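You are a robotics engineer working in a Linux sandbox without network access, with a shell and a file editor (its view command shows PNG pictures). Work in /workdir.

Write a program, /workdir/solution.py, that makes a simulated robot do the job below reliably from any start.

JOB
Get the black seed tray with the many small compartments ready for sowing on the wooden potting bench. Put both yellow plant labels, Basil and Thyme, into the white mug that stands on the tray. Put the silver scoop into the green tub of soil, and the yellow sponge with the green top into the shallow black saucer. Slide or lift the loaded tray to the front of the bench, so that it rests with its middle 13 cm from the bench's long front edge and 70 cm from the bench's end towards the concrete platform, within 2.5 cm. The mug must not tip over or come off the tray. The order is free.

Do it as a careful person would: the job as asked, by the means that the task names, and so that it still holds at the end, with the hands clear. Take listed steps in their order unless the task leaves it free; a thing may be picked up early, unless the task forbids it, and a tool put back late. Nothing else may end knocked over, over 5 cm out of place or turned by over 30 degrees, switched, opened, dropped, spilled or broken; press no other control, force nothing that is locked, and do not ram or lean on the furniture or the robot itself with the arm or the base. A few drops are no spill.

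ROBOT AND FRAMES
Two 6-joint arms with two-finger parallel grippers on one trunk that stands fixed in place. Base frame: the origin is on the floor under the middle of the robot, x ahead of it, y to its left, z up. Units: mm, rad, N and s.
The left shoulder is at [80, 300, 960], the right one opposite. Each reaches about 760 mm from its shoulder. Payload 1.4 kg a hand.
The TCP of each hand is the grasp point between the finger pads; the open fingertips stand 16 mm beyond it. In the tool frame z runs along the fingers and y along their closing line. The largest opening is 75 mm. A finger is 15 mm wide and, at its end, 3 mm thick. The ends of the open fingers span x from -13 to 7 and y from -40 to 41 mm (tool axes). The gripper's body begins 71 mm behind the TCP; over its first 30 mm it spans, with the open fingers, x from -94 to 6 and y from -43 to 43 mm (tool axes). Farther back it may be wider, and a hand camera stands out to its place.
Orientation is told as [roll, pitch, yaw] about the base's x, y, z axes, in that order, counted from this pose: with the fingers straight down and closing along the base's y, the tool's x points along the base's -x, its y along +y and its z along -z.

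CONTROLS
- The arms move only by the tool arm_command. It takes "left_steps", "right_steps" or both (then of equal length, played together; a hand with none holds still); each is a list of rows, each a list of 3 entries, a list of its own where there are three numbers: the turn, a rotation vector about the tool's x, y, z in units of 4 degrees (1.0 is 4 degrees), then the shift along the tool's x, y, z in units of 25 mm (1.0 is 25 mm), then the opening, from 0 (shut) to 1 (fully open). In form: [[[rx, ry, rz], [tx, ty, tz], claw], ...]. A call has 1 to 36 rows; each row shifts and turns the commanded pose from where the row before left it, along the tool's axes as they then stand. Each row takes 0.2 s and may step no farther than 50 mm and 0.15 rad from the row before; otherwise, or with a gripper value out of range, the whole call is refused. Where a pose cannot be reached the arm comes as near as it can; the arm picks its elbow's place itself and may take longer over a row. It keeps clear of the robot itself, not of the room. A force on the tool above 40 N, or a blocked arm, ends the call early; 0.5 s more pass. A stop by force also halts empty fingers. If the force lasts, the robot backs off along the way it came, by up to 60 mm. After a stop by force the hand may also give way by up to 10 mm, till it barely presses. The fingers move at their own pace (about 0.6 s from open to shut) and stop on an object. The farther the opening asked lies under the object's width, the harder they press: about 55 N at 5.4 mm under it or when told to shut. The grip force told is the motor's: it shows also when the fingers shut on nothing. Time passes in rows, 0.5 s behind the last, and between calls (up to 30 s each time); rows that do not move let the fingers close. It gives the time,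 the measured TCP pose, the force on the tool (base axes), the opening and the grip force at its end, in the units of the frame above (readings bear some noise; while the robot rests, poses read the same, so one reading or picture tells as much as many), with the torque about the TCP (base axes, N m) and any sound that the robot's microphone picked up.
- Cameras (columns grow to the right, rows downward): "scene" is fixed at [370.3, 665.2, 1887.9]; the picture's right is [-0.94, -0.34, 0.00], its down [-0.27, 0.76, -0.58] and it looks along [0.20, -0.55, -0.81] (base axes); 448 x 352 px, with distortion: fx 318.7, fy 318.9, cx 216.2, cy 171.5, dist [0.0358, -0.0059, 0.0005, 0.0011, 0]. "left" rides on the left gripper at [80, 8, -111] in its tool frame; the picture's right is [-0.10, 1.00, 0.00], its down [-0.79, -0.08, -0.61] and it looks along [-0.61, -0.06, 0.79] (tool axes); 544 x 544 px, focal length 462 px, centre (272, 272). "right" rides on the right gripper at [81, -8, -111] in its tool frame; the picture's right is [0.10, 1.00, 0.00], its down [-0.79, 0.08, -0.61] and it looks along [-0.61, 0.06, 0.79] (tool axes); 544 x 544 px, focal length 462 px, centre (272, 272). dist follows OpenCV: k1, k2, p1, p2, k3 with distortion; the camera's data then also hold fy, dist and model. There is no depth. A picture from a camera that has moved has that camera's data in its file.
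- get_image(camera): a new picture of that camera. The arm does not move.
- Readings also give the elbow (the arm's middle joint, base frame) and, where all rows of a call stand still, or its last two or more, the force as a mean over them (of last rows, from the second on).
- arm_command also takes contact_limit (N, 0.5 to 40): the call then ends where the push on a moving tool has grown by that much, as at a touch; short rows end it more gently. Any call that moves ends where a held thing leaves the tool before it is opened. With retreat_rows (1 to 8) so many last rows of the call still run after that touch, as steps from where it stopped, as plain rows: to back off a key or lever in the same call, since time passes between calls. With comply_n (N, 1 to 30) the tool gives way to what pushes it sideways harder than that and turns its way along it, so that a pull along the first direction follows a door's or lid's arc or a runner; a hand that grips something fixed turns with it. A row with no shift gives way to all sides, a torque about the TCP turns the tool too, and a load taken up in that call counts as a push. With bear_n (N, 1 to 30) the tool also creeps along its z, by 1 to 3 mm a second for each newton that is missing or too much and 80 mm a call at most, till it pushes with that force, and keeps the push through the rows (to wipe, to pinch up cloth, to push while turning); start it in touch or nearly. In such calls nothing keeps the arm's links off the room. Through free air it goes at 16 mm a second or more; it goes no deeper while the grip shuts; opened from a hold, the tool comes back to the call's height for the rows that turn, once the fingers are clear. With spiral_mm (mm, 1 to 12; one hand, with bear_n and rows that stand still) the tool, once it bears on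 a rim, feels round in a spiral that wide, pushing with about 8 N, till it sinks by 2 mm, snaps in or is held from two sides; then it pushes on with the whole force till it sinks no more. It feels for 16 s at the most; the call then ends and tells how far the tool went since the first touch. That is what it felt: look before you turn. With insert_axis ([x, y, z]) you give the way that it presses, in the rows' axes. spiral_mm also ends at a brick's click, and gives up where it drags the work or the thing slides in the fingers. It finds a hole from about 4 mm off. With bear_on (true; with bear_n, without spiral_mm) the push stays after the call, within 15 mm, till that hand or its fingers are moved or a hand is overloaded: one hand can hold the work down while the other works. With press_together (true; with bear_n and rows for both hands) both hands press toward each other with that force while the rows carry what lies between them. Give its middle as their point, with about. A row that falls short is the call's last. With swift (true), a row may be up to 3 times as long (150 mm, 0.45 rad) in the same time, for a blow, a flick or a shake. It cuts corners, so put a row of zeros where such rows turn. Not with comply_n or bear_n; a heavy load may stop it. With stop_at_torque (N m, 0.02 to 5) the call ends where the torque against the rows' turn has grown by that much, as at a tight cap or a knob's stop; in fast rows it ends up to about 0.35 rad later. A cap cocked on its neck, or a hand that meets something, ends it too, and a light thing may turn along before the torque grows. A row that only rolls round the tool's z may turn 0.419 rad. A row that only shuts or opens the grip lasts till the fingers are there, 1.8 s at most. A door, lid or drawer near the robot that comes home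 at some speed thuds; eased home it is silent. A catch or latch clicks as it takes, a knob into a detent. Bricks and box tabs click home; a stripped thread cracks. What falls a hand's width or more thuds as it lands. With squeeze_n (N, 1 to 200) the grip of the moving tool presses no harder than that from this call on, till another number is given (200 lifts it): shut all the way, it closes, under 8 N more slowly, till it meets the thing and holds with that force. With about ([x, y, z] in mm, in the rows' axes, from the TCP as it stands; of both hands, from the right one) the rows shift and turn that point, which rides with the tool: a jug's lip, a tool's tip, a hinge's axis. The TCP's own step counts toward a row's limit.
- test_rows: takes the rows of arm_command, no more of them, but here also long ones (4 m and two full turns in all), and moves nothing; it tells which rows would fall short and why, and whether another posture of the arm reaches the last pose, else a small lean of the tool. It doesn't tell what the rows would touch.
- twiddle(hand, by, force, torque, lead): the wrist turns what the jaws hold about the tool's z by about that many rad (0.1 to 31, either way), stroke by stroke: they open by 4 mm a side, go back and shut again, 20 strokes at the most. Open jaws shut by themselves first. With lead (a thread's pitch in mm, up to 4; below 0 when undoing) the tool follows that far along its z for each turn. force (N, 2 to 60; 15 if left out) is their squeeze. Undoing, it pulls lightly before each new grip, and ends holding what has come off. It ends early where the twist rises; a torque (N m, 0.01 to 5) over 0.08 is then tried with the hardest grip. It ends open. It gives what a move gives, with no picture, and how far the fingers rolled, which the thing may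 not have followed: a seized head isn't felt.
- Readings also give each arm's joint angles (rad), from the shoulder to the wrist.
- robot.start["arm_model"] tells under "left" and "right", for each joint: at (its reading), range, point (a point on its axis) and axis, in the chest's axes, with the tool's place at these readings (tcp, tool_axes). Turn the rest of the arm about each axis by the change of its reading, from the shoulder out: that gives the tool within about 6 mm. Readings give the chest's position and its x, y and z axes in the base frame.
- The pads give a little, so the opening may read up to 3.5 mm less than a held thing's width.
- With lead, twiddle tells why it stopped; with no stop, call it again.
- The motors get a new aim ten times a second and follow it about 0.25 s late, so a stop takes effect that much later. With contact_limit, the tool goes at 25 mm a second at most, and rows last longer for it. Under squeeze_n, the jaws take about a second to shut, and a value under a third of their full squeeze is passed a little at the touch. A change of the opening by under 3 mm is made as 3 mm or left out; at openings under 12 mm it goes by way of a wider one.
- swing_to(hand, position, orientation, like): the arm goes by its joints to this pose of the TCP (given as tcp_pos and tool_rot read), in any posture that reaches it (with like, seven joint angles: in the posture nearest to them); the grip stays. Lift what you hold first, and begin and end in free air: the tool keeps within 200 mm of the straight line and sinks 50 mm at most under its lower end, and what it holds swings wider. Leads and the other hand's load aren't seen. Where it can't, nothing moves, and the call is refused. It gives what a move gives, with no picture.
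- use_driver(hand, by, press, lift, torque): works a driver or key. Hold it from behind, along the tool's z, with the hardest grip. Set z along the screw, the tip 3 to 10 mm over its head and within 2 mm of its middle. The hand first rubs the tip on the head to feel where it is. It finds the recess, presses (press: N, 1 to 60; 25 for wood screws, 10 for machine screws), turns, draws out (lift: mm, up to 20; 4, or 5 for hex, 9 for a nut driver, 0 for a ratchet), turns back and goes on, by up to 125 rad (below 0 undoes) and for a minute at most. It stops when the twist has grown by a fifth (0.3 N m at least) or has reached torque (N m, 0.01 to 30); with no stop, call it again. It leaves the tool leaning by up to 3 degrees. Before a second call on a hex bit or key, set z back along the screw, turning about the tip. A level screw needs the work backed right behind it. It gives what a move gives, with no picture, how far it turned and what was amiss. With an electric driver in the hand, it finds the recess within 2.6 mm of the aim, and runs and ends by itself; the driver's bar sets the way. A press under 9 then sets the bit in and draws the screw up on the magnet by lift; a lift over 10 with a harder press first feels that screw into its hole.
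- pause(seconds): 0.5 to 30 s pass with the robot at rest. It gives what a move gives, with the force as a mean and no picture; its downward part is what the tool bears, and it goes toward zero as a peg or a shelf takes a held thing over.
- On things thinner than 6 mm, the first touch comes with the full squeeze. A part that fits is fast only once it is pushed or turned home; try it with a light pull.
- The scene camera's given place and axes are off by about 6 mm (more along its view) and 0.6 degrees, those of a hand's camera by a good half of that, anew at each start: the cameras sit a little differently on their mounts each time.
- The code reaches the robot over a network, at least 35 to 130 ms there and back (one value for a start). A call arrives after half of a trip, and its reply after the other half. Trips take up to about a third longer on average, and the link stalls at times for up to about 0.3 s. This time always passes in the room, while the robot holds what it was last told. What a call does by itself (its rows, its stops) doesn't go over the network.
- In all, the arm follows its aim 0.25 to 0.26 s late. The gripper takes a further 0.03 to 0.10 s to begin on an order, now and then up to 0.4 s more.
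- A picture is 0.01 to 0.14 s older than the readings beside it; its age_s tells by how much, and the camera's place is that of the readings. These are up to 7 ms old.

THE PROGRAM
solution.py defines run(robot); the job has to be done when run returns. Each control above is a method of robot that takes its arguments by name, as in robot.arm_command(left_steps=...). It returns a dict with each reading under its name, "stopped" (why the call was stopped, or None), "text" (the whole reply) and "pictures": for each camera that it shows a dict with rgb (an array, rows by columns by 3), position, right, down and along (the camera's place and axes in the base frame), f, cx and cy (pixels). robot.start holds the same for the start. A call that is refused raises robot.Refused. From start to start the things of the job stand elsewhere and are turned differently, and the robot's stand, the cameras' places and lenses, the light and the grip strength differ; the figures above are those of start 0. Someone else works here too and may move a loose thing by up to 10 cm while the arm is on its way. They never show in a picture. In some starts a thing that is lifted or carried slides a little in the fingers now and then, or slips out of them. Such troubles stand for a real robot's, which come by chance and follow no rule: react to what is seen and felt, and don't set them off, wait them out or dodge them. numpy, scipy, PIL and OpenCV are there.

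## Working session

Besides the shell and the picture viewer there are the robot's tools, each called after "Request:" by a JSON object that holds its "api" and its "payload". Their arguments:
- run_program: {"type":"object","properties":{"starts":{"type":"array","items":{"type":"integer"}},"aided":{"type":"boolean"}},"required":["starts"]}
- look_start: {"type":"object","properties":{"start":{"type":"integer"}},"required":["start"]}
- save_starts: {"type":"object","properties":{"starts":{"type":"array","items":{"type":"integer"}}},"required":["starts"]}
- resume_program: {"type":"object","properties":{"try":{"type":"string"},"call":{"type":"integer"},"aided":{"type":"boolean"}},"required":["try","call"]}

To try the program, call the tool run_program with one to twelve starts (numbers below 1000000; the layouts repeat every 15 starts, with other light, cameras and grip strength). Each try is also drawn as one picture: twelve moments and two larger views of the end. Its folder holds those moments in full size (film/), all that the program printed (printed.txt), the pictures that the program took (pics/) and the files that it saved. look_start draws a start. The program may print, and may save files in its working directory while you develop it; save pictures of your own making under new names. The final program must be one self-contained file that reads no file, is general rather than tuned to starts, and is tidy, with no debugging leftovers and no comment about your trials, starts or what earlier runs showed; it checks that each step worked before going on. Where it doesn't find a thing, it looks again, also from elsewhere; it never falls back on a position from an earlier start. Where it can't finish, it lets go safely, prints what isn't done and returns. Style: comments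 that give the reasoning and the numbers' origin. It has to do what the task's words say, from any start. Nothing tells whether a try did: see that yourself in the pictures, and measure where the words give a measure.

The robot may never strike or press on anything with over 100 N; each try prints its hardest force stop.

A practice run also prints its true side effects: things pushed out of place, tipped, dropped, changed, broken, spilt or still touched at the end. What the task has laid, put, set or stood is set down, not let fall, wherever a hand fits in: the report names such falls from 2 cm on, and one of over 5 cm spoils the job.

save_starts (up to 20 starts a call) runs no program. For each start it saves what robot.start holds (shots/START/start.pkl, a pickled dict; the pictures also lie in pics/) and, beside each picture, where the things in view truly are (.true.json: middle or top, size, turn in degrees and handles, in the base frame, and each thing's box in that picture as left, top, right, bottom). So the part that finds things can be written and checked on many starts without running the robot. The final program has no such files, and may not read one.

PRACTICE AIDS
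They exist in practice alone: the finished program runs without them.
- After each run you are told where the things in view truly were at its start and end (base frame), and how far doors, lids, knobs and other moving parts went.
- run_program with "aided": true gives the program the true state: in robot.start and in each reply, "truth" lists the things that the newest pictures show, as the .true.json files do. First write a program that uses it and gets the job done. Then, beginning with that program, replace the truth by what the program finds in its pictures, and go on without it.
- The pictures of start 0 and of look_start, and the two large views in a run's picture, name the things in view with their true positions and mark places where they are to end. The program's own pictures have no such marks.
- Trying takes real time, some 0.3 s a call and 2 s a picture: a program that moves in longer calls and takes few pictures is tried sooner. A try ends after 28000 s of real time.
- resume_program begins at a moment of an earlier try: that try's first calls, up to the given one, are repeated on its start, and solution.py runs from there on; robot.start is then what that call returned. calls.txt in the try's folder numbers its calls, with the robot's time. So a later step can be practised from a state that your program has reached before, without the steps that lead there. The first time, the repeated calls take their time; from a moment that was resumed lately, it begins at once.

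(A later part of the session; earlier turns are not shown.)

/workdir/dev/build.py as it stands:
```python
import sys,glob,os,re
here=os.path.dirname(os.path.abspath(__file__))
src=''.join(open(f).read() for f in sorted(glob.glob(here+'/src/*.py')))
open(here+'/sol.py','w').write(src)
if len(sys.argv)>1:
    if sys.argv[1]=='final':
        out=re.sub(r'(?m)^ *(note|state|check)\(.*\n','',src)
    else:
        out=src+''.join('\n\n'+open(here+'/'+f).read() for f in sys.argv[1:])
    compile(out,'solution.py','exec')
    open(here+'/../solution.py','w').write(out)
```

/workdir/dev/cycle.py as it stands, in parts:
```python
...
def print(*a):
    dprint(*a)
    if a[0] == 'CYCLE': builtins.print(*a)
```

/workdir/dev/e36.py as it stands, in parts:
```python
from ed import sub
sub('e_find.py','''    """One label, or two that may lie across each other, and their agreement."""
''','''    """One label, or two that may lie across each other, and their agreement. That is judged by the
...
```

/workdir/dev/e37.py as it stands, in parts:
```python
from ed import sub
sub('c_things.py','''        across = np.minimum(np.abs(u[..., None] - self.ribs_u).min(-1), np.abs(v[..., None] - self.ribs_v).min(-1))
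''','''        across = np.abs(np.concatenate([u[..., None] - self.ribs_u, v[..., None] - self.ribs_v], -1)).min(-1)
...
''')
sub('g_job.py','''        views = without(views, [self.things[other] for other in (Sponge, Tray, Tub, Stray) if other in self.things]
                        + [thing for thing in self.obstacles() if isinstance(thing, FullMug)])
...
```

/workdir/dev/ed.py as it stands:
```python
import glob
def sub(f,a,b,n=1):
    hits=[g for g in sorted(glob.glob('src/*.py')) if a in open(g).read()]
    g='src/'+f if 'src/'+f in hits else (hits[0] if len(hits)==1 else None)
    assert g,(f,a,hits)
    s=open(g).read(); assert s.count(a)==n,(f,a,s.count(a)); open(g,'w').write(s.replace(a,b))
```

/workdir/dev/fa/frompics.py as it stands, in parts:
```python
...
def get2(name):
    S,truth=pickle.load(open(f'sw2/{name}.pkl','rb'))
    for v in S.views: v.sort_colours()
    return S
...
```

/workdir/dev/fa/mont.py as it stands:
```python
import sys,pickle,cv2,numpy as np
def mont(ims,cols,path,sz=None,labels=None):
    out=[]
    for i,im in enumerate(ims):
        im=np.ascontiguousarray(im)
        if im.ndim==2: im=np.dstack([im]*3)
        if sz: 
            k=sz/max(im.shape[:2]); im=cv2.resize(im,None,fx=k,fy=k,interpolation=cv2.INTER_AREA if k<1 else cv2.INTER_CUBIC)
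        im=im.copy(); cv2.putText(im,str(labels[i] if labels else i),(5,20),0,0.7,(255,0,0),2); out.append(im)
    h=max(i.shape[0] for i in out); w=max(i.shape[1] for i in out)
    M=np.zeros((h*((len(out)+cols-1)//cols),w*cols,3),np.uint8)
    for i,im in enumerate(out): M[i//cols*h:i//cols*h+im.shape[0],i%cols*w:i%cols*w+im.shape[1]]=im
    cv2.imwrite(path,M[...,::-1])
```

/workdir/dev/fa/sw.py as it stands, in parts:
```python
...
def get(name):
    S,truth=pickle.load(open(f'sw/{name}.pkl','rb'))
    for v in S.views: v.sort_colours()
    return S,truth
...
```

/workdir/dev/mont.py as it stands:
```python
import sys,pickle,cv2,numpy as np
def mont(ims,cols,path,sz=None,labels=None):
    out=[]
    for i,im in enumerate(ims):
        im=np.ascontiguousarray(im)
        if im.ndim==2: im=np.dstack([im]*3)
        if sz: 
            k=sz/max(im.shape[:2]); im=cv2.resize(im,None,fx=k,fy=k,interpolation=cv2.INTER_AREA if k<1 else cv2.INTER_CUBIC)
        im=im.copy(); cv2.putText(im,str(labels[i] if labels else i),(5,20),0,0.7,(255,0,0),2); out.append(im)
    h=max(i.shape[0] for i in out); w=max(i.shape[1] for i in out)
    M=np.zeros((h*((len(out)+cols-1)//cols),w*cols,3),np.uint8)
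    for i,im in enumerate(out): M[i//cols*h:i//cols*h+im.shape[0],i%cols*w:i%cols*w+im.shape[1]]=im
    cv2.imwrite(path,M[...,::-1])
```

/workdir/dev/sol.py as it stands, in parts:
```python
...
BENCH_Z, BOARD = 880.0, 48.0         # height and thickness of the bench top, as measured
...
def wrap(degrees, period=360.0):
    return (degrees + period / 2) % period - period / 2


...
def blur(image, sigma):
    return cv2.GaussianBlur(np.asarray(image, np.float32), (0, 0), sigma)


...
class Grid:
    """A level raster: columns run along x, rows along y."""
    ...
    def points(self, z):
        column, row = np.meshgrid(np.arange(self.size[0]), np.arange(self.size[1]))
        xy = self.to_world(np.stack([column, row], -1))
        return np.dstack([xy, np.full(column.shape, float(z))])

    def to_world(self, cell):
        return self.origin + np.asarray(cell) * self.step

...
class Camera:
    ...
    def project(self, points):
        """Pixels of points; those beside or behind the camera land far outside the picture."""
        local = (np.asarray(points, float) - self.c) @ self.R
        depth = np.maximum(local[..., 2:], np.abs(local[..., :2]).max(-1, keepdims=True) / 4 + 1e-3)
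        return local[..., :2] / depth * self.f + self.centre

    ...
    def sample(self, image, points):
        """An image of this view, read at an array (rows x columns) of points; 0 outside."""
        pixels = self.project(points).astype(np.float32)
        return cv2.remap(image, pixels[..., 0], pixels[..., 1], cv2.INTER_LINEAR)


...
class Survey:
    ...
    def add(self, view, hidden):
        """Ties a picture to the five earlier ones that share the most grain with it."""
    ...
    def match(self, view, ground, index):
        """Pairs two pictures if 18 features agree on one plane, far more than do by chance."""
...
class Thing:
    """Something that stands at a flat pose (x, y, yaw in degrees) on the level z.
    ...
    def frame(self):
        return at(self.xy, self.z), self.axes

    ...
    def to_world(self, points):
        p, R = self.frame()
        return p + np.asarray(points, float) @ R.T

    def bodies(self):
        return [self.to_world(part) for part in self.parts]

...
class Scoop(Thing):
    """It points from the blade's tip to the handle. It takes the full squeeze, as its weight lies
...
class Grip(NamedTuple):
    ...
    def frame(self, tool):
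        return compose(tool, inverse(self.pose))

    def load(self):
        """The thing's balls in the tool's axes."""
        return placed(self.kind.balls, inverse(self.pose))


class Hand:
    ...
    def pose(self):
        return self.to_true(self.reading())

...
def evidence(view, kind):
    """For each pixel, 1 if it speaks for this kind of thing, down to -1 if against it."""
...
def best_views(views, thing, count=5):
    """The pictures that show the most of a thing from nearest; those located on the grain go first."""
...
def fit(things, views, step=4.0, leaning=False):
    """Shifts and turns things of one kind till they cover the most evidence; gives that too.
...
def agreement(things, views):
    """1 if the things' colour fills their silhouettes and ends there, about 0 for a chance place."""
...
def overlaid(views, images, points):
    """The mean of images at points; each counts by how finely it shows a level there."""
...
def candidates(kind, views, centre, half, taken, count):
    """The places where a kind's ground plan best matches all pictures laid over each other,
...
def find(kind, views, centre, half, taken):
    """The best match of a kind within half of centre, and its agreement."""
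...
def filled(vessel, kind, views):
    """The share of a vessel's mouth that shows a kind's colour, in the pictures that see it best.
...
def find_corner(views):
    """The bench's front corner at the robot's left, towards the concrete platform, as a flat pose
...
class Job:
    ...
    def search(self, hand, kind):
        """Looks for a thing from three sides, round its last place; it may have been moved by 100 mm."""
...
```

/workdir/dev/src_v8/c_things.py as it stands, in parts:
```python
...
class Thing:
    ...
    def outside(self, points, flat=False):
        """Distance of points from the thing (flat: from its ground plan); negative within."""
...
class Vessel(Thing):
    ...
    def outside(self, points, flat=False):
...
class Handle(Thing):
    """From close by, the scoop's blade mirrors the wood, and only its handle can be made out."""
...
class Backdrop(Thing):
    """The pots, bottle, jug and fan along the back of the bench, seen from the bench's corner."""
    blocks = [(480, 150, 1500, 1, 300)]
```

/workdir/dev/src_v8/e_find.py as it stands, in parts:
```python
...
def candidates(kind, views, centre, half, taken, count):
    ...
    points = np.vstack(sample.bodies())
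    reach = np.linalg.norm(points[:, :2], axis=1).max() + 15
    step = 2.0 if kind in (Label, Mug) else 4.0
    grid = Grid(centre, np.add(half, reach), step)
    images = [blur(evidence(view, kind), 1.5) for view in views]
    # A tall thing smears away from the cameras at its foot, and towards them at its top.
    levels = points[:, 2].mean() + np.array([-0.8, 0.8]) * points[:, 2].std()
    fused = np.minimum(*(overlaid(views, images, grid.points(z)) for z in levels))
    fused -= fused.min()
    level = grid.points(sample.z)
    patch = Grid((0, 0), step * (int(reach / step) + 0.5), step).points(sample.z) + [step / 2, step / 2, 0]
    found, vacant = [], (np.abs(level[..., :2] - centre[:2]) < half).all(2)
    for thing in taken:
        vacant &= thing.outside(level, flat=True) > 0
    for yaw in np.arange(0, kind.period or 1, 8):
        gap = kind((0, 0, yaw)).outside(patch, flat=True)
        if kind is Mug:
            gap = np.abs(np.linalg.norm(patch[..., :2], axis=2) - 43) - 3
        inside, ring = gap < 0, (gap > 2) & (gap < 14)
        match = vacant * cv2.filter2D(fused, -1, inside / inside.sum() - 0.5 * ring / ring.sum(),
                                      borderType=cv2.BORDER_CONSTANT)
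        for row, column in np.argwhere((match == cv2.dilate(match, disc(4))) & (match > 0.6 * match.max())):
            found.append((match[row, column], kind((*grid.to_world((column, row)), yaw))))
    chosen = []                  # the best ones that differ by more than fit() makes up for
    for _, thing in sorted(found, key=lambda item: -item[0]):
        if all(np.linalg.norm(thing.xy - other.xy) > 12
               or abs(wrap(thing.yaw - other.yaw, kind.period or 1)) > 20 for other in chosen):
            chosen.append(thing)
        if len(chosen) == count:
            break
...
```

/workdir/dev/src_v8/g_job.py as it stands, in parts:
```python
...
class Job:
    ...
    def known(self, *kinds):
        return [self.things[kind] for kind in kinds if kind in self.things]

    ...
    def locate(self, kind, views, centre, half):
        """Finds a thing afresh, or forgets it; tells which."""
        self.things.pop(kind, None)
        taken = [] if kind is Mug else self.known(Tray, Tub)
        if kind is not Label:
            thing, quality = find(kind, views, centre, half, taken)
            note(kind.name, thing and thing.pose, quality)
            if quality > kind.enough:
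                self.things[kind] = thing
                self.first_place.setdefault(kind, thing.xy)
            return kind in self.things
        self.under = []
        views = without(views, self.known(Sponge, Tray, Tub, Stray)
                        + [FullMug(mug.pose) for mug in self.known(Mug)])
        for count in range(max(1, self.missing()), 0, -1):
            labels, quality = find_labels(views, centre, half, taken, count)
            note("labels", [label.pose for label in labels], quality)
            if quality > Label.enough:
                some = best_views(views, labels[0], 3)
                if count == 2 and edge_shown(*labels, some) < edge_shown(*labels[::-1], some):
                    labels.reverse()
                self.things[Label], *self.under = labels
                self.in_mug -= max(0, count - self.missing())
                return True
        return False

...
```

```bash
cd /workdir/dev; python3 build.py; python3 frompics.py 047_start125 047_start123; cat > t41.py <<'E'
from frompics import *
from mont import mont
ims=[];lab=[]
for name in sys.argv[1:]:
    S=get2(name); views=S.views
    corner,sh=find_corner(views); centre, half = Thing(corner).to_world([190, -620, 0]), (185, 580)
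    taken=[find(k,views,centre,half,[])[0] for k in (Tray,Tub)]
    print(name,'filled',filled(taken[1],Scoop,views))
    for g in candidates(Scoop,views,centre,half,taken,4):
        some=best_views(views,g); t=fit([g],some)[0]
        print('  ',g.pose.round(),t[0].pose.round(),round(agreement(t,some),2),[(views.index(v),round(agreement(t,[v]),2)) for v in some])
    if name==sys.argv[1]:
        g=Scoop((495,390,90))
        for v in best_views(views,g,4):
            p=g.frame()[0]; u=v.project(p).astype(int); h=int(462*130/np.linalg.norm(p-v.c))
            cr=lambda im: cv2.copyMakeBorder(im,h+200,h+200,h+200,h+200,0)[u[1]+200:u[1]+200+2*h,u[0]+200:u[0]+200+2*h]
            ims+=[cr(v.rgb),cr(cv2.cvtColor(v.likeness['silver'],cv2.COLOR_GRAY2RGB))]; lab+=[str(views.index(v))]*2
mont(ims,4,'b.png',300,lab)
E
python3 t41.py 047_start125_0 047_start125_1 047_start123_1 047_start123_2
```

```text
047_start125_0 filled 0.0
   [751. 154.   8.] [736. 158.   4.] 0.12 [(21, 0.14), (3, 0.13), (18, 0.17), (19, 0.15), (13, 0.16)]
   [ 823. -590.  128.] [ 851. -650.   36.] 0.38 [(9, 0.37), (15, 0.09), (8, 0.53), (0, 0.39), (17, 0.62)]
   [ 823. -590.   88.] [ 851. -650.   36.] 0.38 [(9, 0.37), (15, 0.09), (8, 0.53), (17, 0.62), (0, 0.39)]
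   [751. 126.   8.] [735. 138. -16.] 0.09 [(13, 0.13), (3, 0.13), (18, 0.11), (21, 0.12), (6, 0.11)]
047_start125_1 filled 0.0
   [457. 313. 344.] [421. 324. -20.] 0.15 [(5, 0.1), (18, 0.06), (12, 0.23), (13, 0.0), (3, 0.19)]
   [457. 549.   8.] [403. 547.  44.] 0.03 [(11, 0.1), (19, 0.0), (5, 0.15), (20, -0.0), (12, 0.0)]
   [457. 533. 352.] [403. 547.  44.] 0.03 [(11, 0.1), (19, 0.0), (12, 0.0), (20, -0.0), (5, 0.15)]
   [457. 337.   8.] [421. 308. -10.] 0.12 [(5, 0.08), (18, 0.07), (12, 0.25), (3, 0.18), (6, 0.13)]
047_start123_1 filled 0.09605842082280006
   [455. 537.   8.] [319. 507.  36.] 0.11 [(11, -0.05), (19, 0.0), (12, 0.0), (20, 0.0), (5, 0.13)]
   [455. 517. 352.] [319. 507.  36.] 0.11 [(19, 0.0), (11, -0.05), (12, 0.0), (20, 0.0), (5, 0.13)]
   [759. 537.  88.] [754. 507.  92.] 0.13 [(21, 0.25), (20, 0.2), (19, 0.11), (12, -0.06), (11, 0.04)]
   [755. 437. 232.] [ 757.  443. -132.] 0.17 [(19, 0.27), (21, 0.19), (12, 0.08), (20, 0.2), (6, -0.03)]
047_start123_2 filled 0.10810007006021267
   [759. 446. 224.] [ 772.  458. -136.] 0.14 [(12, 0.14), (19, 0.3), (21, 0.13), (4, 0.0), (5, -0.01)]
   [811. 482.  24.] [809. 505.  48.] 0.14 [(12, 0.12), (19, 0.15), (4, 0.04), (11, 0.13), (21, 0.21)]
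   [807. 494.  48.] [784. 479.  58.] 0.14 [(19, 0.18), (12, 0.18), (4, -0.0), (20, 0.06), (21, 0.15)]
   [759. 526.  88.] [750. 509.  87.] 0.14 [(19, 0.09), (21, 0.31), (4, 0.12), (20, 0.21), (5, -0.0)]
```

View /workdir/dev/b.png

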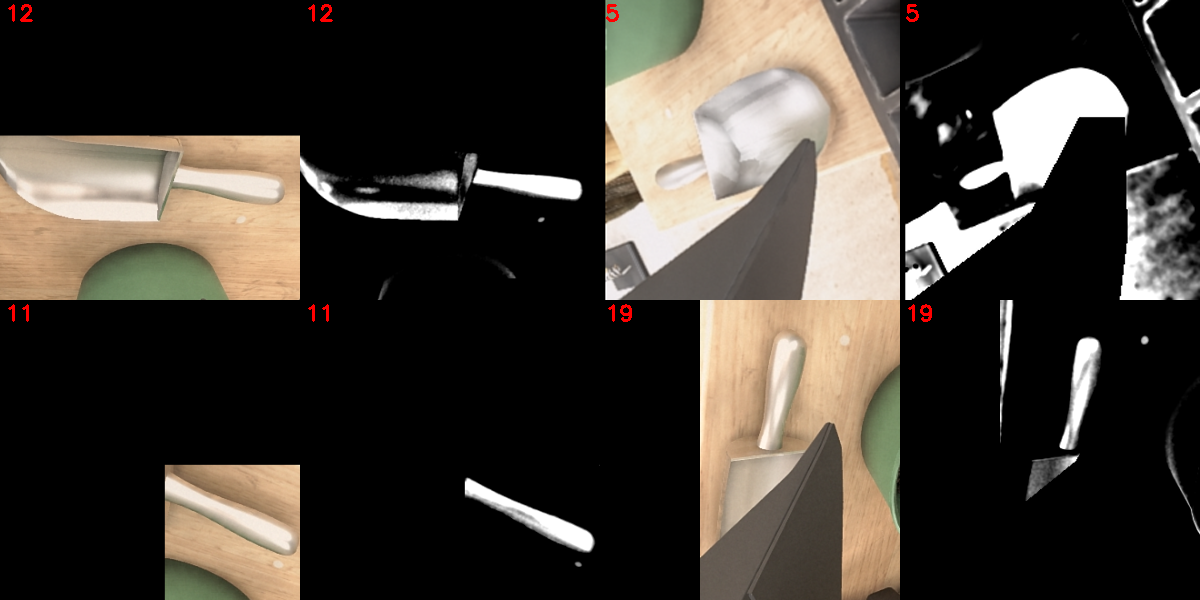

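```bash
cd /workdir/dev; cat > t42.py <<'E'
from frompics import *
from mont import mont
ims=[];lab=[]
for name in sys.argv[1:]:
    S=get2(name); views=S.views
    corner,sh=find_corner(views); centre, half = Thing(corner).to_world([190, -620, 0]), (185, 580)
    taken=[find(k,views,centre,half,[])[0] for k in (Tray,Tub)]
    g=Scoop((495,390,90)); some=best_views(views,g); t=fit([g],some)[0]; print(name,'true',t[0].pose.round(),round(agreement(t,some),2),[(views.index(v),round(agreement(t,[v]),2)) for v in some])
    print([tuple(c.pose.round().astype(int).tolist()) for c in candidates(Scoop,views,centre,half,taken,30)])
    grid=Grid(centre,np.add(half,125),4.0); images=[blur(evidence(v,Scoop),1.5) for v in views]
    pts=np.vstack(Scoop((0,0,0)).bodies()); levels=pts[:,2].mean()+np.array([-0.8,0.8])*pts[:,2].std()
    f=np.minimum(*(overlaid(views,images,grid.points(z)) for z in levels))
    ims.append(cv2.resize(np.clip((f.T+0.35)/1.35*255,0,255).astype(np.uint8),None,fx=3,fy=3))
cv2.imwrite('b.png',np.vstack(ims))
E
python3 t42.py 047_start125_0 047_start125_1
```

```text
047_start125_0 true [501. 382.  90.] 0.23 [(12, 0.22), (5, 0.53), (11, 0.42), (19, 0.32), (18, 0.07)]
[(751, 154, 8), (823, -590, 128), (823, -590, 88), (751, 126, 8), (755, 98, 344), (747, 166, 32), (803, -590, 144), (751, 138, 344), (755, 90, 320), (751, 126, 320), (771, 118, 312), (751, 126, 288), (691, 214, 88), (775, 106, 320), (755, 94, 296), (747, 174, 88), (747, 182, 56), (667, 210, 104), (763, 158, 56), (783, 138, 40), (703, 214, 64), (787, 130, 344), (667, 210, 128), (711, 214, 112), (503, 382, 88), (743, 214, 72), (731, 218, 80), (723, 218, 104), (747, 166, 120), (691, 214, 128)]
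047_start125_1 true [500. 379.  89.] 0.3 [(12, 0.27), (19, 0.31), (5, 0.53), (11, 0.42), (20, 0.21)]
[(457, 313, 344), (457, 549, 8), (457, 533, 352), (457, 337, 8), (457, 353, 24), (821, -591, 128), (457, 565, 32), (457, 365, 56), (457, 509, 336), (821, -591, 104), (457, 321, 320), (497, 309, 352), (505, 381, 88), (821, -591, 80), (457, 365, 112), (497, 313, 16), (501, 293, 264), (465, 305, 304), (681, 213, 96), (481, 285, 304), (457, 505, 312), (697, 213, 80), (517, 377, 72), (457, 277, 296), (469, 381, 72), (513, 289, 280), (457, 329, 152), (489, 297, 248), (749, 157, 8), (805, -591, 152)]
```

View /workdir/dev/b.png

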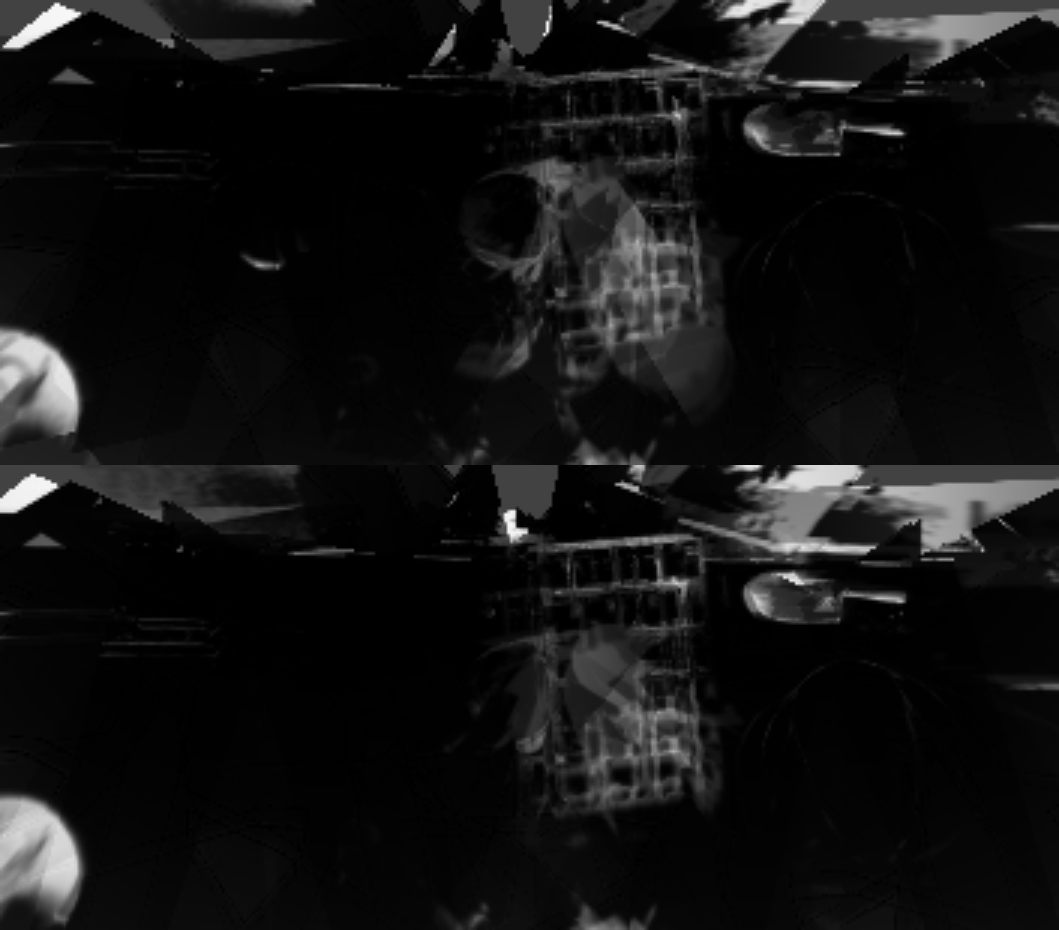

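```bash
cd /workdir/dev; cat > e38.py <<'E'
from ed import sub
sub('c_things.py','''    blocks = [(480, 150, 1500, 1, 300)]
''','''    blocks = [(480, 150, 1500, 1, 300)]


class Floor(Thing):
    """The concrete before the bench, seen from the bench's corner. Its colour is much like silver."""
    blocks = [(-500, 500, 1500, 1, -BENCH_Z)]
''')
sub('e_find.py','''    fused -= fused.min()
    level = grid.points(sample.z)
    patch = Grid((0, 0), step * (int(reach / step) + 0.5), step).points(sample.z) + [step / 2, step / 2, 0]
    found, vacant = [], (np.abs(level[..., :2] - centre[:2]) < half).all(2)
    for thing in taken:
        vacant &= thing.outside(level, flat=True) > 0
''','''    level = grid.points(sample.z)
    vacant = np.all([thing.outside(level, flat=True) > 0 for thing in taken], 0)
    fused = (fused - fused.min()) * vacant
    vacant = vacant & (np.abs(level[..., :2] - centre[:2]) < half).all(2)
    patch = Grid((0, 0), step * (int(reach / step) + 0.5), step).points(sample.z) + [step / 2, step / 2, 0]
    found = []
''')
sub('g_job.py','''        taken = [] if kind is Mug else self.known(Tray, Tub)
''','''        taken = [] if kind in (Tray, Mug) else self.known(Tray, Tub) + [Floor(self.corner)]
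''')
E
python3 e38.py; python3 build.py; cat > q4.py <<'E'
# every scoop candidate of every cached sweep, with the agreement of the whole and of the handle
from frompics import *
D={d['name']:d for k in (0,1) for d in pickle.load(open(f'qa_{k}.pkl','rb'))}
names=sorted(os.path.basename(f)[:-4] for f in glob.glob('sw*/*.pkl')); out=[]
for name in names[int(sys.argv[1])::2]:
    S,T=(get2(name),{}) if os.path.exists(f'sw2/{name}.pkl') else get(name); views=S.views
    corner,sh=find_corner(views); centre, half = Thing(corner).to_world([190, -620, 0]), (185, 580)
    taken=[k(D[name]['things'][k.__name__]) if name in D else find(k,views,centre,half,[])[0] for k in (Tray,Tub)]
    rows=[]
    for g in candidates(Scoop,views,centre,half,taken+[Floor(corner)],8):
        some=best_views(views,g); t=fit([g],some)[0]
        rows.append((g.pose,t[0].pose,bool((np.abs(t[0].xy-centre[:2])<np.add(half,20)).all()),agreement(t,some),agreement([Handle(t[0].pose)],some)))
    out.append(dict(name=name,rows=rows,filled=filled(taken[1],Scoop,views),old=D.get(name,{}).get('Q',{}).get('scoop'),truth=T.get('soil scoop')))
pickle.dump(out,open(f'qs_{sys.argv[1]}.pkl','wb'))
E
export OMP_NUM_THREADS=1 OPENBLAS_NUM_THREADS=1; (python3 q4.py 0 & python3 q4.py 1; wait)
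```

```text
(no output)
```

```bash
cd /workdir/dev; cat > q5.py <<'E'
import pickle,numpy as np
from sol import wrap
D=sum((pickle.load(open(f'qs_{k}.pkl','rb')) for k in (0,1)),[]); D.sort(key=lambda d:d['name']); print(len(D))
T=[];F=[];rank=[]
for d in D:
    ref=None
    if d['filled']<=0.04:
        if d['truth'] and d['truth'][0]['centre'][2]<930: ref=np.r_[d['truth'][0]['centre'][:2],d['truth'][0]['yaw']]
        elif d['old'] and d['old'][0] is not None: ref=d['old'][0]
        elif '125' in d['name']: ref=np.array([500,382,90])
    good=[k for k,r in enumerate(d['rows']) if ref is not None and np.linalg.norm(r[1][:2]-ref[:2])<22 and abs(wrap(r[1][2]-ref[2]))<8]
    if ref is not None:
        if not good: print('NO GOOD',d['name'],ref,d['filled'],d['rows'][0][1].round(),d['rows'][0][3:])
        else: rank.append(good[0]); k=max(good,key=lambda k:d['rows'][k][3]); T.append((*d['rows'][k][3:],d['name']))
    elif d['filled']<=0.04: print('no ref',d['name'],d['filled'],d['rows'][0][1].round(),d['rows'][0][3:])
    for k,r in enumerate(d['rows']):
        if ref is None or np.linalg.norm(r[1][:2]-ref[:2])>25 or abs(wrap(r[1][2]-ref[2]))>15: F.append((r[3],r[4],d['name'],r[1].round().tolist(),r[2],k,ref is None))
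print('rank',np.bincount(rank))
for nm,f in (('whole',lambda r:r[0]),('handle',lambda r:r[1]),('mean',lambda r:(r[0]+r[1])/2)):
    print(nm,'true',[(round(f(r),2),r[2][4:]) for r in sorted(T,key=f)[:4]],'median',round(np.median([f(r) for r in T]),2))
    print('   false',[(round(f(r),2),r[2][4:],*r[3:]) for r in sorted(F,key=f,reverse=True)[:3]])
    print('   false in box',[(round(f(r),2),r[2][4:],r[3],r[5],r[6]) for r in sorted([r for r in F if r[4]],key=f,reverse=True)[:4]])
print('filled, scoop in tub',sorted(round(d['filled'],3) for d in D if d['filled']>0.04)[:8],'else',sorted(round(d['filled'],3) for d in D if d['filled']<=0.04)[-5:])
E
python3 q5.py
```

```text
306
NO GOOD 029_start90_0 [753.79224559 139.54224559  26.        ] 0.0 [532. 135.  -3.] (0.06101746382520998, -0.01807010255556618)
no ref 047_start123_0 0.0 [1027.  -36.   14.] (0.14683847695909313, 0.10390402968345935)
NO GOOD 047_start125_0 [500 382  90] 0.0 [473. 306.  54.] (-0.00546125153117712, 0.031810957223910474)
rank [112  66   9   2   4]
whole true [(0.27, 'start106_1'), (0.27, 'start106_0'), (0.3, 'start81_0'), (0.3, 'start44_2')] median 0.5
   false [(0.46, 'start70_1', [481.0, 375.0, -96.0], True, 5, False), (0.46, 'start33_2', [473.0, 380.0, -100.0], True, 5, False), (0.46, 'start50_1', [497.0, 313.0, -98.0], True, 6, False)]
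   false in box [(0.46, 'start70_1', [481.0, 375.0, -96.0], 5, False), (0.46, 'start33_2', [473.0, 380.0, -100.0], 5, False), (0.46, 'start50_1', [497.0, 313.0, -98.0], 6, False), (0.45, 'start33_2', [470.0, 383.0, -102.0], 2, False)]
handle true [(0.13, 'start106_1'), (0.23, 'start67_2'), (0.28, 'start67_0'), (0.3, 'start67_1')] median 0.52
   false [(0.46, 'start76_5', [744.0, 517.0, 98.0], True, 5, True), (0.45, 'start54_5', [828.0, 399.0, -125.0], True, 5, True), (0.44, 'start90_0', [490.0, 394.0, 90.0], True, 2, False)]
   false in box [(0.46, 'start76_5', [744.0, 517.0, 98.0], 5, True), (0.45, 'start54_5', [828.0, 399.0, -125.0], 5, True), (0.44, 'start90_0', [490.0, 394.0, 90.0], 2, False), (0.43, 'start54_5', [829.0, 400.0, -124.0], 7, True)]
mean true [(0.2, 'start106_1'), (0.32, 'start67_2'), (0.32, 'start106_0'), (0.32, 'start67_0')] median 0.5
   false [(0.43, 'start90_0', [490.0, 394.0, 90.0], True, 2, False), (0.38, 'start57_2', [370.0, -362.0, -73.0], False, 3, True), (0.37, 'start76_5', [744.0, 517.0, 98.0], True, 5, True)]
   false in box [(0.43, 'start90_0', [490.0, 394.0, 90.0], 2, False), (0.37, 'start76_5', [744.0, 517.0, 98.0], 5, True), (0.34, 'start106_1', [526.0, 389.0, 90.0], 6, False), (0.34, 'start54_5', [829.0, 400.0, -124.0], 7, True)]
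filled, scoop in tub [0.052, 0.06, 0.061, 0.061, 0.096, 0.098, 0.103, 0.108] else [0.001, 0.004, 0.02, 0.021, 0.024]
```

```bash
cd /workdir/dev; cat > q6.py <<'E'
import pickle,numpy as np,sys
np.set_printoptions(suppress=True)
D={d['name']:d for k in (0,1) for d in pickle.load(open(f'qs_{k}.pkl','rb'))}
for n in sys.argv[1:]:
    print(n,D[n]['old'])
    for r in D[n]['rows']: print('  ',r[0].round(),r[1].round(),r[2],'%.2f %.2f'%r[3:])
E
python3 q6.py 047_start125_0 047_start123_0 040_start106_1
```

```text
047_start125_0 None
   [483. 302.  96.] [473. 306.  54.] True -0.01 0.03
   [563. 230. 352.] [521. 166.   5.] True 0.05 0.03
   [555. -50.  16.] [611.  25. -11.] True 0.06 0.20
   [487. 298. 256.] [ 492.  307. -104.] True 0.05 -0.21
   [779. 134. 264.] [769. 170. -88.] True 0.08 0.22
   [779. 114. 104.] [771. 111. 100.] True 0.07 0.30
   [ 479. -130.  256.] [ 576.   37. -110.] True 0.05 0.10
   [559. -50. 176.] [653.  46. 180.] True -0.00 -0.09
047_start123_0 None
   [551. -40.  16.] [1027.  -36.   14.] False 0.15 0.10
   [555. 240.   0.] [582. 178.   8.] True -0.00 0.02
   [659. 252. 200.] [698. 165. 152.] True 0.09 0.17
   [475. 312.  96.] [431. 357.  42.] True 0.01 0.02
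   [547. 240. 200.] [686. 183. 180.] True 0.09 0.00
   [619. 248. 192.] [699. 164. 150.] True 0.09 0.18
   [ 475. -128.  264.] [ 684.   20. -180.] True 0.05 -0.14
   [555. -40. 176.] [ 793.  188. -120.] True 0.07 0.21
040_start106_1 (array([536.28131398, 357.05291948, -96.        ]), 0.2663090341638583)
   [529. 304. 264.] [542. 390. -96.] True 0.18 0.16
   [529. 392.  96.] [535. 388.  96.] True 0.23 0.35
   [569. 400.  64.] [553. 380.  68.] True 0.23 -0.04
   [545. 304. 280.] [542. 390. -96.] True 0.18 0.16
   [533. 320. 248.] [536. 357. -96.] True 0.27 0.13
   [537. 308.  88.] [527. 391.  90.] True 0.25 0.31
   [545. 384.  80.] [526. 389.  90.] True 0.30 0.37
   [573. 424.  56.] [547. 390.  76.] True 0.22 -0.09
```

```bash
cd /workdir/dev; cat > t43.py <<'E'
from frompics import *
ims=[]
for name in sys.argv[1:]:
    S=get2(name); views=S.views
    corner,sh=find_corner(views); centre, half = Thing(corner).to_world([190, -620, 0]), (185, 580)
    taken=[find(k,views,centre,half,[])[0] for k in (Tray,Tub)]+[Floor(corner)]
    print(corner,[t.pose for t in taken])
    print([tuple(c.pose.round().astype(int).tolist()) for c in candidates(Scoop,views,centre,half,taken,8)])
    grid=Grid(centre,np.add(half,125),4.0); images=[blur(evidence(v,Scoop),1.5) for v in views]
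    pts=np.vstack(Scoop((0,0,0)).bodies()); levels=pts[:,2].mean()+np.array([-0.8,0.8])*pts[:,2].std()
    f=np.minimum(*(overlaid(views,images,grid.points(z)) for z in levels)); print(f.min())
    f=(f-f.min())*np.all([t.outside(grid.points(880),flat=True)>0 for t in taken],0)
    ims.append(cv2.resize(np.clip(f.T/1.35*400,0,255).astype(np.uint8),None,fx=2.5,fy=2.5))
cv2.imwrite('b.png',np.vstack(ims))
E
python3 t43.py 047_start125_0 047_start123_0
```

```text
[461.7 610.   -1. ] [array([588.2,  92.6,   5.1]), array([665.1, 414.8,   0. ]), array([461.7, 610. ,  -1. ])]
[(483, 302, 96), (563, 230, 352), (555, -50, 16), (487, 298, 256), (779, 134, 264), (779, 114, 104), (479, -130, 256), (559, -50, 176)]
-3.8567133
[446. 612.   0.] [array([ 579.8,  102.1, -174. ]), array([663. , 395.2,   0. ]), array([446., 612.,   0.])]
[(551, -40, 16), (555, 240, 0), (659, 252, 200), (475, 312, 96), (547, 240, 200), (619, 248, 192), (475, -128, 264), (555, -40, 176)]
-4.0050955
```

View /workdir/dev/b.png

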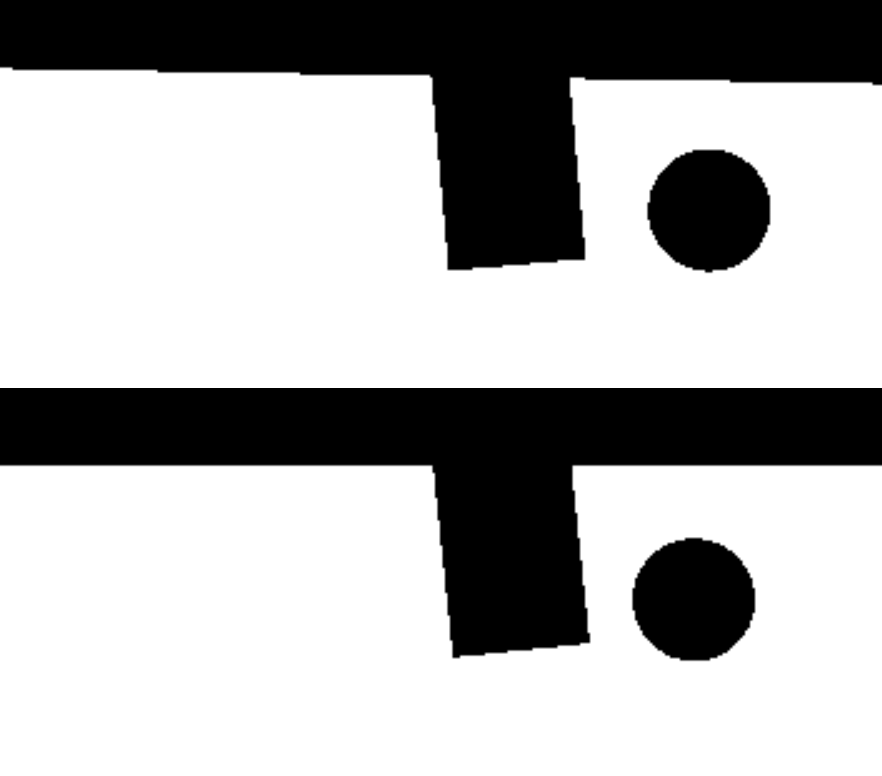

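```bash
cd /workdir/dev; python3 - <<'E'
from ed import sub
sub('e_find.py','''    fused = (fused - fused.min()) * vacant
''','''    fused = np.maximum(fused - np.percentile(fused, 10), 0) * vacant         # bare wood is 0
''')
sub('e_find.py','(match > 0.6 * match.max())','(match > 0.3 * match.max())')
E
python3 build.py; export OMP_NUM_THREADS=1 OPENBLAS_NUM_THREADS=1; sed -i 's/Floor(corner)\],8)/Floor(corner)],12)/' q4.py; (python3 q4.py 0 & python3 q4.py 1; wait); python3 q5.py | cut -c1-330
```

```text
Still running in the background as job /tmp/bash_jobs.1000/651c388176d0 (pid 25016).
```

```bash
J=/tmp/bash_jobs.1000/651c388176d0; cat $J/rc; cat $J/stdout $J/stderr; md5sum /workdir/solution.py
```

```text
0
306
NO GOOD 029_start90_0 [753.79224559 139.54224559  26.        ] 0.0 [491. 395.  91.] (0.32162189712632505, 0.5363674742345973)
no ref 047_start123_0 0.0 [478. 444.  88.] (0.1908586970291627, 0.43101627781807555)
rank [191   0   1   0   1   0   0   0   1]
whole true [(0.23, 'start125_0'), (0.24, 'start125_1'), (0.27, 'start106_1'), (0.27, 'start106_0')] median 0.5
   false [(0.47, 'start33_5', [471.0, 381.0, -102.0], True, 10, False), (0.46, 'start70_1', [481.0, 375.0, -96.0], True, 9, False), (0.46, 'start70_1', [482.0, 375.0, -93.0], True, 1, False)]
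   false in box [(0.47, 'start33_5', [471.0, 381.0, -102.0], 10, False), (0.46, 'start70_1', [481.0, 375.0, -96.0], 9, False), (0.46, 'start70_1', [482.0, 375.0, -93.0], 1, False), (0.46, 'start50_1', [497.0, 313.0, -98.0], 9, False)]
handle true [(0.13, 'start106_1'), (0.28, 'start67_0'), (0.32, 'start37_0'), (0.32, 'start67_2')] median 0.51
   false [(0.54, 'start90_0', [491.0, 395.0, 91.0], True, 0, False), (0.52, 'start90_0', [489.0, 395.0, 92.0], True, 4, False), (0.46, 'start35_6', [792.0, 564.0, -126.0], True, 5, True)]
   false in box [(0.54, 'start90_0', [491.0, 395.0, 91.0], 0, False), (0.52, 'start90_0', [489.0, 395.0, 92.0], 4, False), (0.46, 'start35_6', [792.0, 564.0, -126.0], 5, True), (0.46, 'start123_0', [477.0, 445.0, 90.0], 7, True)]
mean true [(0.2, 'start106_1'), (0.32, 'start106_0'), (0.32, 'start67_0'), (0.34, 'start81_0')] median 0.5
   false [(0.43, 'start90_0', [491.0, 395.0, 91.0], True, 0, False), (0.39, 'start90_0', [489.0, 395.0, 92.0], True, 4, False), (0.37, 'start76_5', [744.0, 517.0, 98.0], True, 7, True)]
   false in box [(0.43, 'start90_0', [491.0, 395.0, 91.0], 0, False), (0.39, 'start90_0', [489.0, 395.0, 92.0], 4, False), (0.37, 'start76_5', [744.0, 517.0, 98.0], 7, True), (0.34, 'start108_0', [452.0, 444.0, 118.0], 9, False)]
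filled, scoop in tub [0.052, 0.06, 0.061, 0.061, 0.096, 0.098, 0.103, 0.108] else [0.001, 0.004, 0.02, 0.021, 0.024]
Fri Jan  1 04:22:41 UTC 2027
56b3c900c366203214387e1068cdf4d3  /workdir/solution.py
```

```bash
cd /workdir/dev; cat > q7.py <<'E'
import pickle,numpy as np,re
from sol import wrap
np.set_printoptions(suppress=True)
D=sum((pickle.load(open(f'qs_{k}.pkl','rb')) for k in (0,1)),[]); D.sort(key=lambda d:d['name'])
L={}
for d in D:
    if d['truth'] and d['name'].endswith('_0'): L[int(re.search(r'start(\d+)',d['name'])[1])%15]=np.r_[d['truth'][0]['centre'][:2],d['truth'][0]['yaw']]
for nm,f in (('whole',lambda r:r[3]),('mean',lambda r:(r[3]+r[4])/2)):
  for N in (4,6,8):
    E=[];bad=[];Q=[]
    for d in D:
        if d['filled']>0.04: continue
        ref=np.r_[d['truth'][0]['centre'][:2],d['truth'][0]['yaw']] if d['truth'] else L[int(re.search(r'start(\d+)',d['name'])[1])%15]
        r=max([r for r in d['rows'][:N] if r[2]],key=f); e=r[1]-ref; e[2]=wrap(e[2]); Q.append(f(r))
        if np.linalg.norm(e[:2])>22 or abs(e[2])>6: bad.append((d['name'][9:],e.round().tolist()))
        else: E.append(e)
    print(nm,N,'std',np.std(E,0).round(1),'min q',np.sort(Q)[:3].round(2),bad)
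print('in tub, best false',np.percentile([max([(r[3]+r[4])/2 for r in d['rows'][:6] if r[2]],default=0) for d in D if d['filled']>0.04],[50,75,90,100]).round(2),
 np.percentile([max([r[3] for r in d['rows'][:6] if r[2]],default=0) for d in D if d['filled']>0.04],[50,75,90,100]).round(2))
E
python3 q7.py; python3 q6.py 040_start106_0 | head -7
```

```text
whole 4 std [6.1 5.2 1.2] min q [0.07 0.19 0.24] [('83_2', [-5.0, 7.0, -6.0]), ('83_3', [-1.0, 7.0, -8.0]), ('91_3', [29.0, 45.0, 14.0]), ('106_1', [21.0, -6.0, -19.0]), ('125_0', [226.0, -228.0, -30.0])]
whole 6 std [6.1 5.1 1.2] min q [0.08 0.19 0.24] [('83_2', [-5.0, 7.0, -6.0]), ('83_3', [-1.0, 7.0, -8.0]), ('91_3', [29.0, 45.0, 14.0]), ('106_1', [7.0, -30.0, 175.0]), ('125_0', [274.0, -220.0, -178.0])]
whole 8 std [6.  5.1 1.2] min q [0.08 0.2  0.24] [('83_2', [-5.0, 7.0, -6.0]), ('83_3', [-1.0, 7.0, -8.0]), ('91_3', [29.0, 45.0, 14.0]), ('106_1', [7.0, -30.0, 175.0]), ('125_0', [228.0, -254.0, -134.0])]
mean 4 std [6.1 5.2 1.2] min q [0.04 0.29 0.31] [('83_2', [-5.0, 7.0, -6.0]), ('83_3', [-1.0, 7.0, -8.0]), ('91_3', [29.0, 45.0, 14.0]), ('106_1', [6.0, 1.0, 7.0]), ('125_0', [226.0, -228.0, -30.0])]
mean 6 std [6.1 5.2 1.2] min q [0.15 0.29 0.31] [('83_2', [-5.0, 7.0, -6.0]), ('83_3', [-1.0, 7.0, -8.0]), ('91_3', [29.0, 45.0, 14.0]), ('106_1', [6.0, 1.0, 7.0]), ('125_0', [274.0, -220.0, -178.0])]
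mean 8 std [6.1 5.2 1.1] min q [0.16 0.29 0.32] [('83_2', [-5.0, 7.0, -6.0]), ('83_3', [-1.0, 7.0, -8.0]), ('91_3', [29.0, 45.0, 14.0]), ('106_1', [6.0, 1.0, 7.0]), ('125_0', [243.0, -273.0, -159.0])]
in tub, best false [0.22 0.26 0.28 0.33] [0.23 0.25 0.28 0.32]
040_start106_0 (array([530.03131398, 388.30291948,  93.5       ]), 0.2736821463968794)
   [533. 392.  96.] [530. 388.  94.] True 0.27 0.37
   [549. 384. 264.] [543. 384. -92.] True 0.12 0.02
   [533. 304. 272.] [542. 395. -97.] True 0.16 0.06
   [537. 336. 272.] [542. 395. -97.] True 0.16 0.06
   [545. 388.  72.] [550. 382.  71.] True 0.22 -0.02
   [521. 308. 256.] [542. 395. -97.] True 0.16 0.06
```

```bash
cd /workdir; md5sum solution.py dev/solution_v8.py; wc solution.py; ls dev dev/src; ls runs 2>/dev/null | tail -5
```

```text
56b3c900c366203214387e1068cdf4d3  solution.py
56b3c900c366203214387e1068cdf4d3  dev/solution_v8.py
  2133  13865 107877 solution.py
dev:
T15.pkl
T16.pkl
T17.pkl
T18.pkl
T19.pkl
T20.pkl
T21.pkl
T22.pkl
T23.pkl
T24.pkl
T25.pkl
T26.pkl
T27.pkl
T28.pkl
T29.pkl
a.png
aim2.py
aimchk.py
b.png
ba0.py
back.py
base0.py
base1.py
build.py
c1.txt
c2.py
c2.txt
cacheall.sh
cmpast.py
cov.py
cycle.py
dbg.py
dr.sh
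drop.py
drop2.py
e31.py
e32.py
e33.py
e34.py
e35.py
e36.py
e37.py
e38.py
e_find_stray.txt
ed.py
ev.py
exp.py
fa
final.py
frompics.py
home.py
jumps.py
kin.py
ls_pics.py
mkfinal.sh
mont.py
moved.py
mugs.py
mugs2.py
names.txt
nudge.py
o1.txt
o2.txt
picked.py
plan0.py
plan1.py
plan2.py
plan3.py
plan4.py
plan5.py
poses.pkl
q1.py
q2.py
q3.py
q4.py
q5.py
q6.py
q7.py
qa_0.pkl
qa_1.pkl
qs_0.pkl
qs_1.pkl
r0.txt
r1.txt
reg.py
replay.py
sc_stats.py
scoops.pkl
seen.py
show.py
slips.py
sol.py
solution_v7.py
solution_v8.py
split.py
src
src_v1
src_v2
src_v3
src_v4
src_v5
src_v6
src_v7
src_v8
st
stop.py
sv.py
sw
sw.py
sw2
t1.py
t10.py
t11.py
t12.py
t13.py
t14.py
t15.py
t16.py
t17.py
t18.py
t19.py
t2.py
t20.py
t21.py
t22.py
t23.py
t24.py
t25.py
t26.py
t27.py
t28.py
t29.py
t3.py
t30.py
t31.py
t32.py
t33.py
t34.py
t35.py
t35b.py
t36.py
t37.py
t38.py
t39.py
t4.py
t40.py
t41.py
t42.py
t43.py
t5.py
t6.py
t7.py
t8.py
t9.py
tidy1.py
touch.py
tr.py
u1.py
u2.py
u3.py
u4.py
u5.py
u6.py
u7.py
unused.py
v1.py
v2.py
v3.py
v4.pkl
v4.py
v5.py
v6.py
v7.py
v8.py

dev/src:
a_geometry.py
b_survey.py
c_things.py
d_hand.py
e_find.py
f_plan.py
g_job.py
047_start122
047_start123
047_start124
047_start125
047_start126
```

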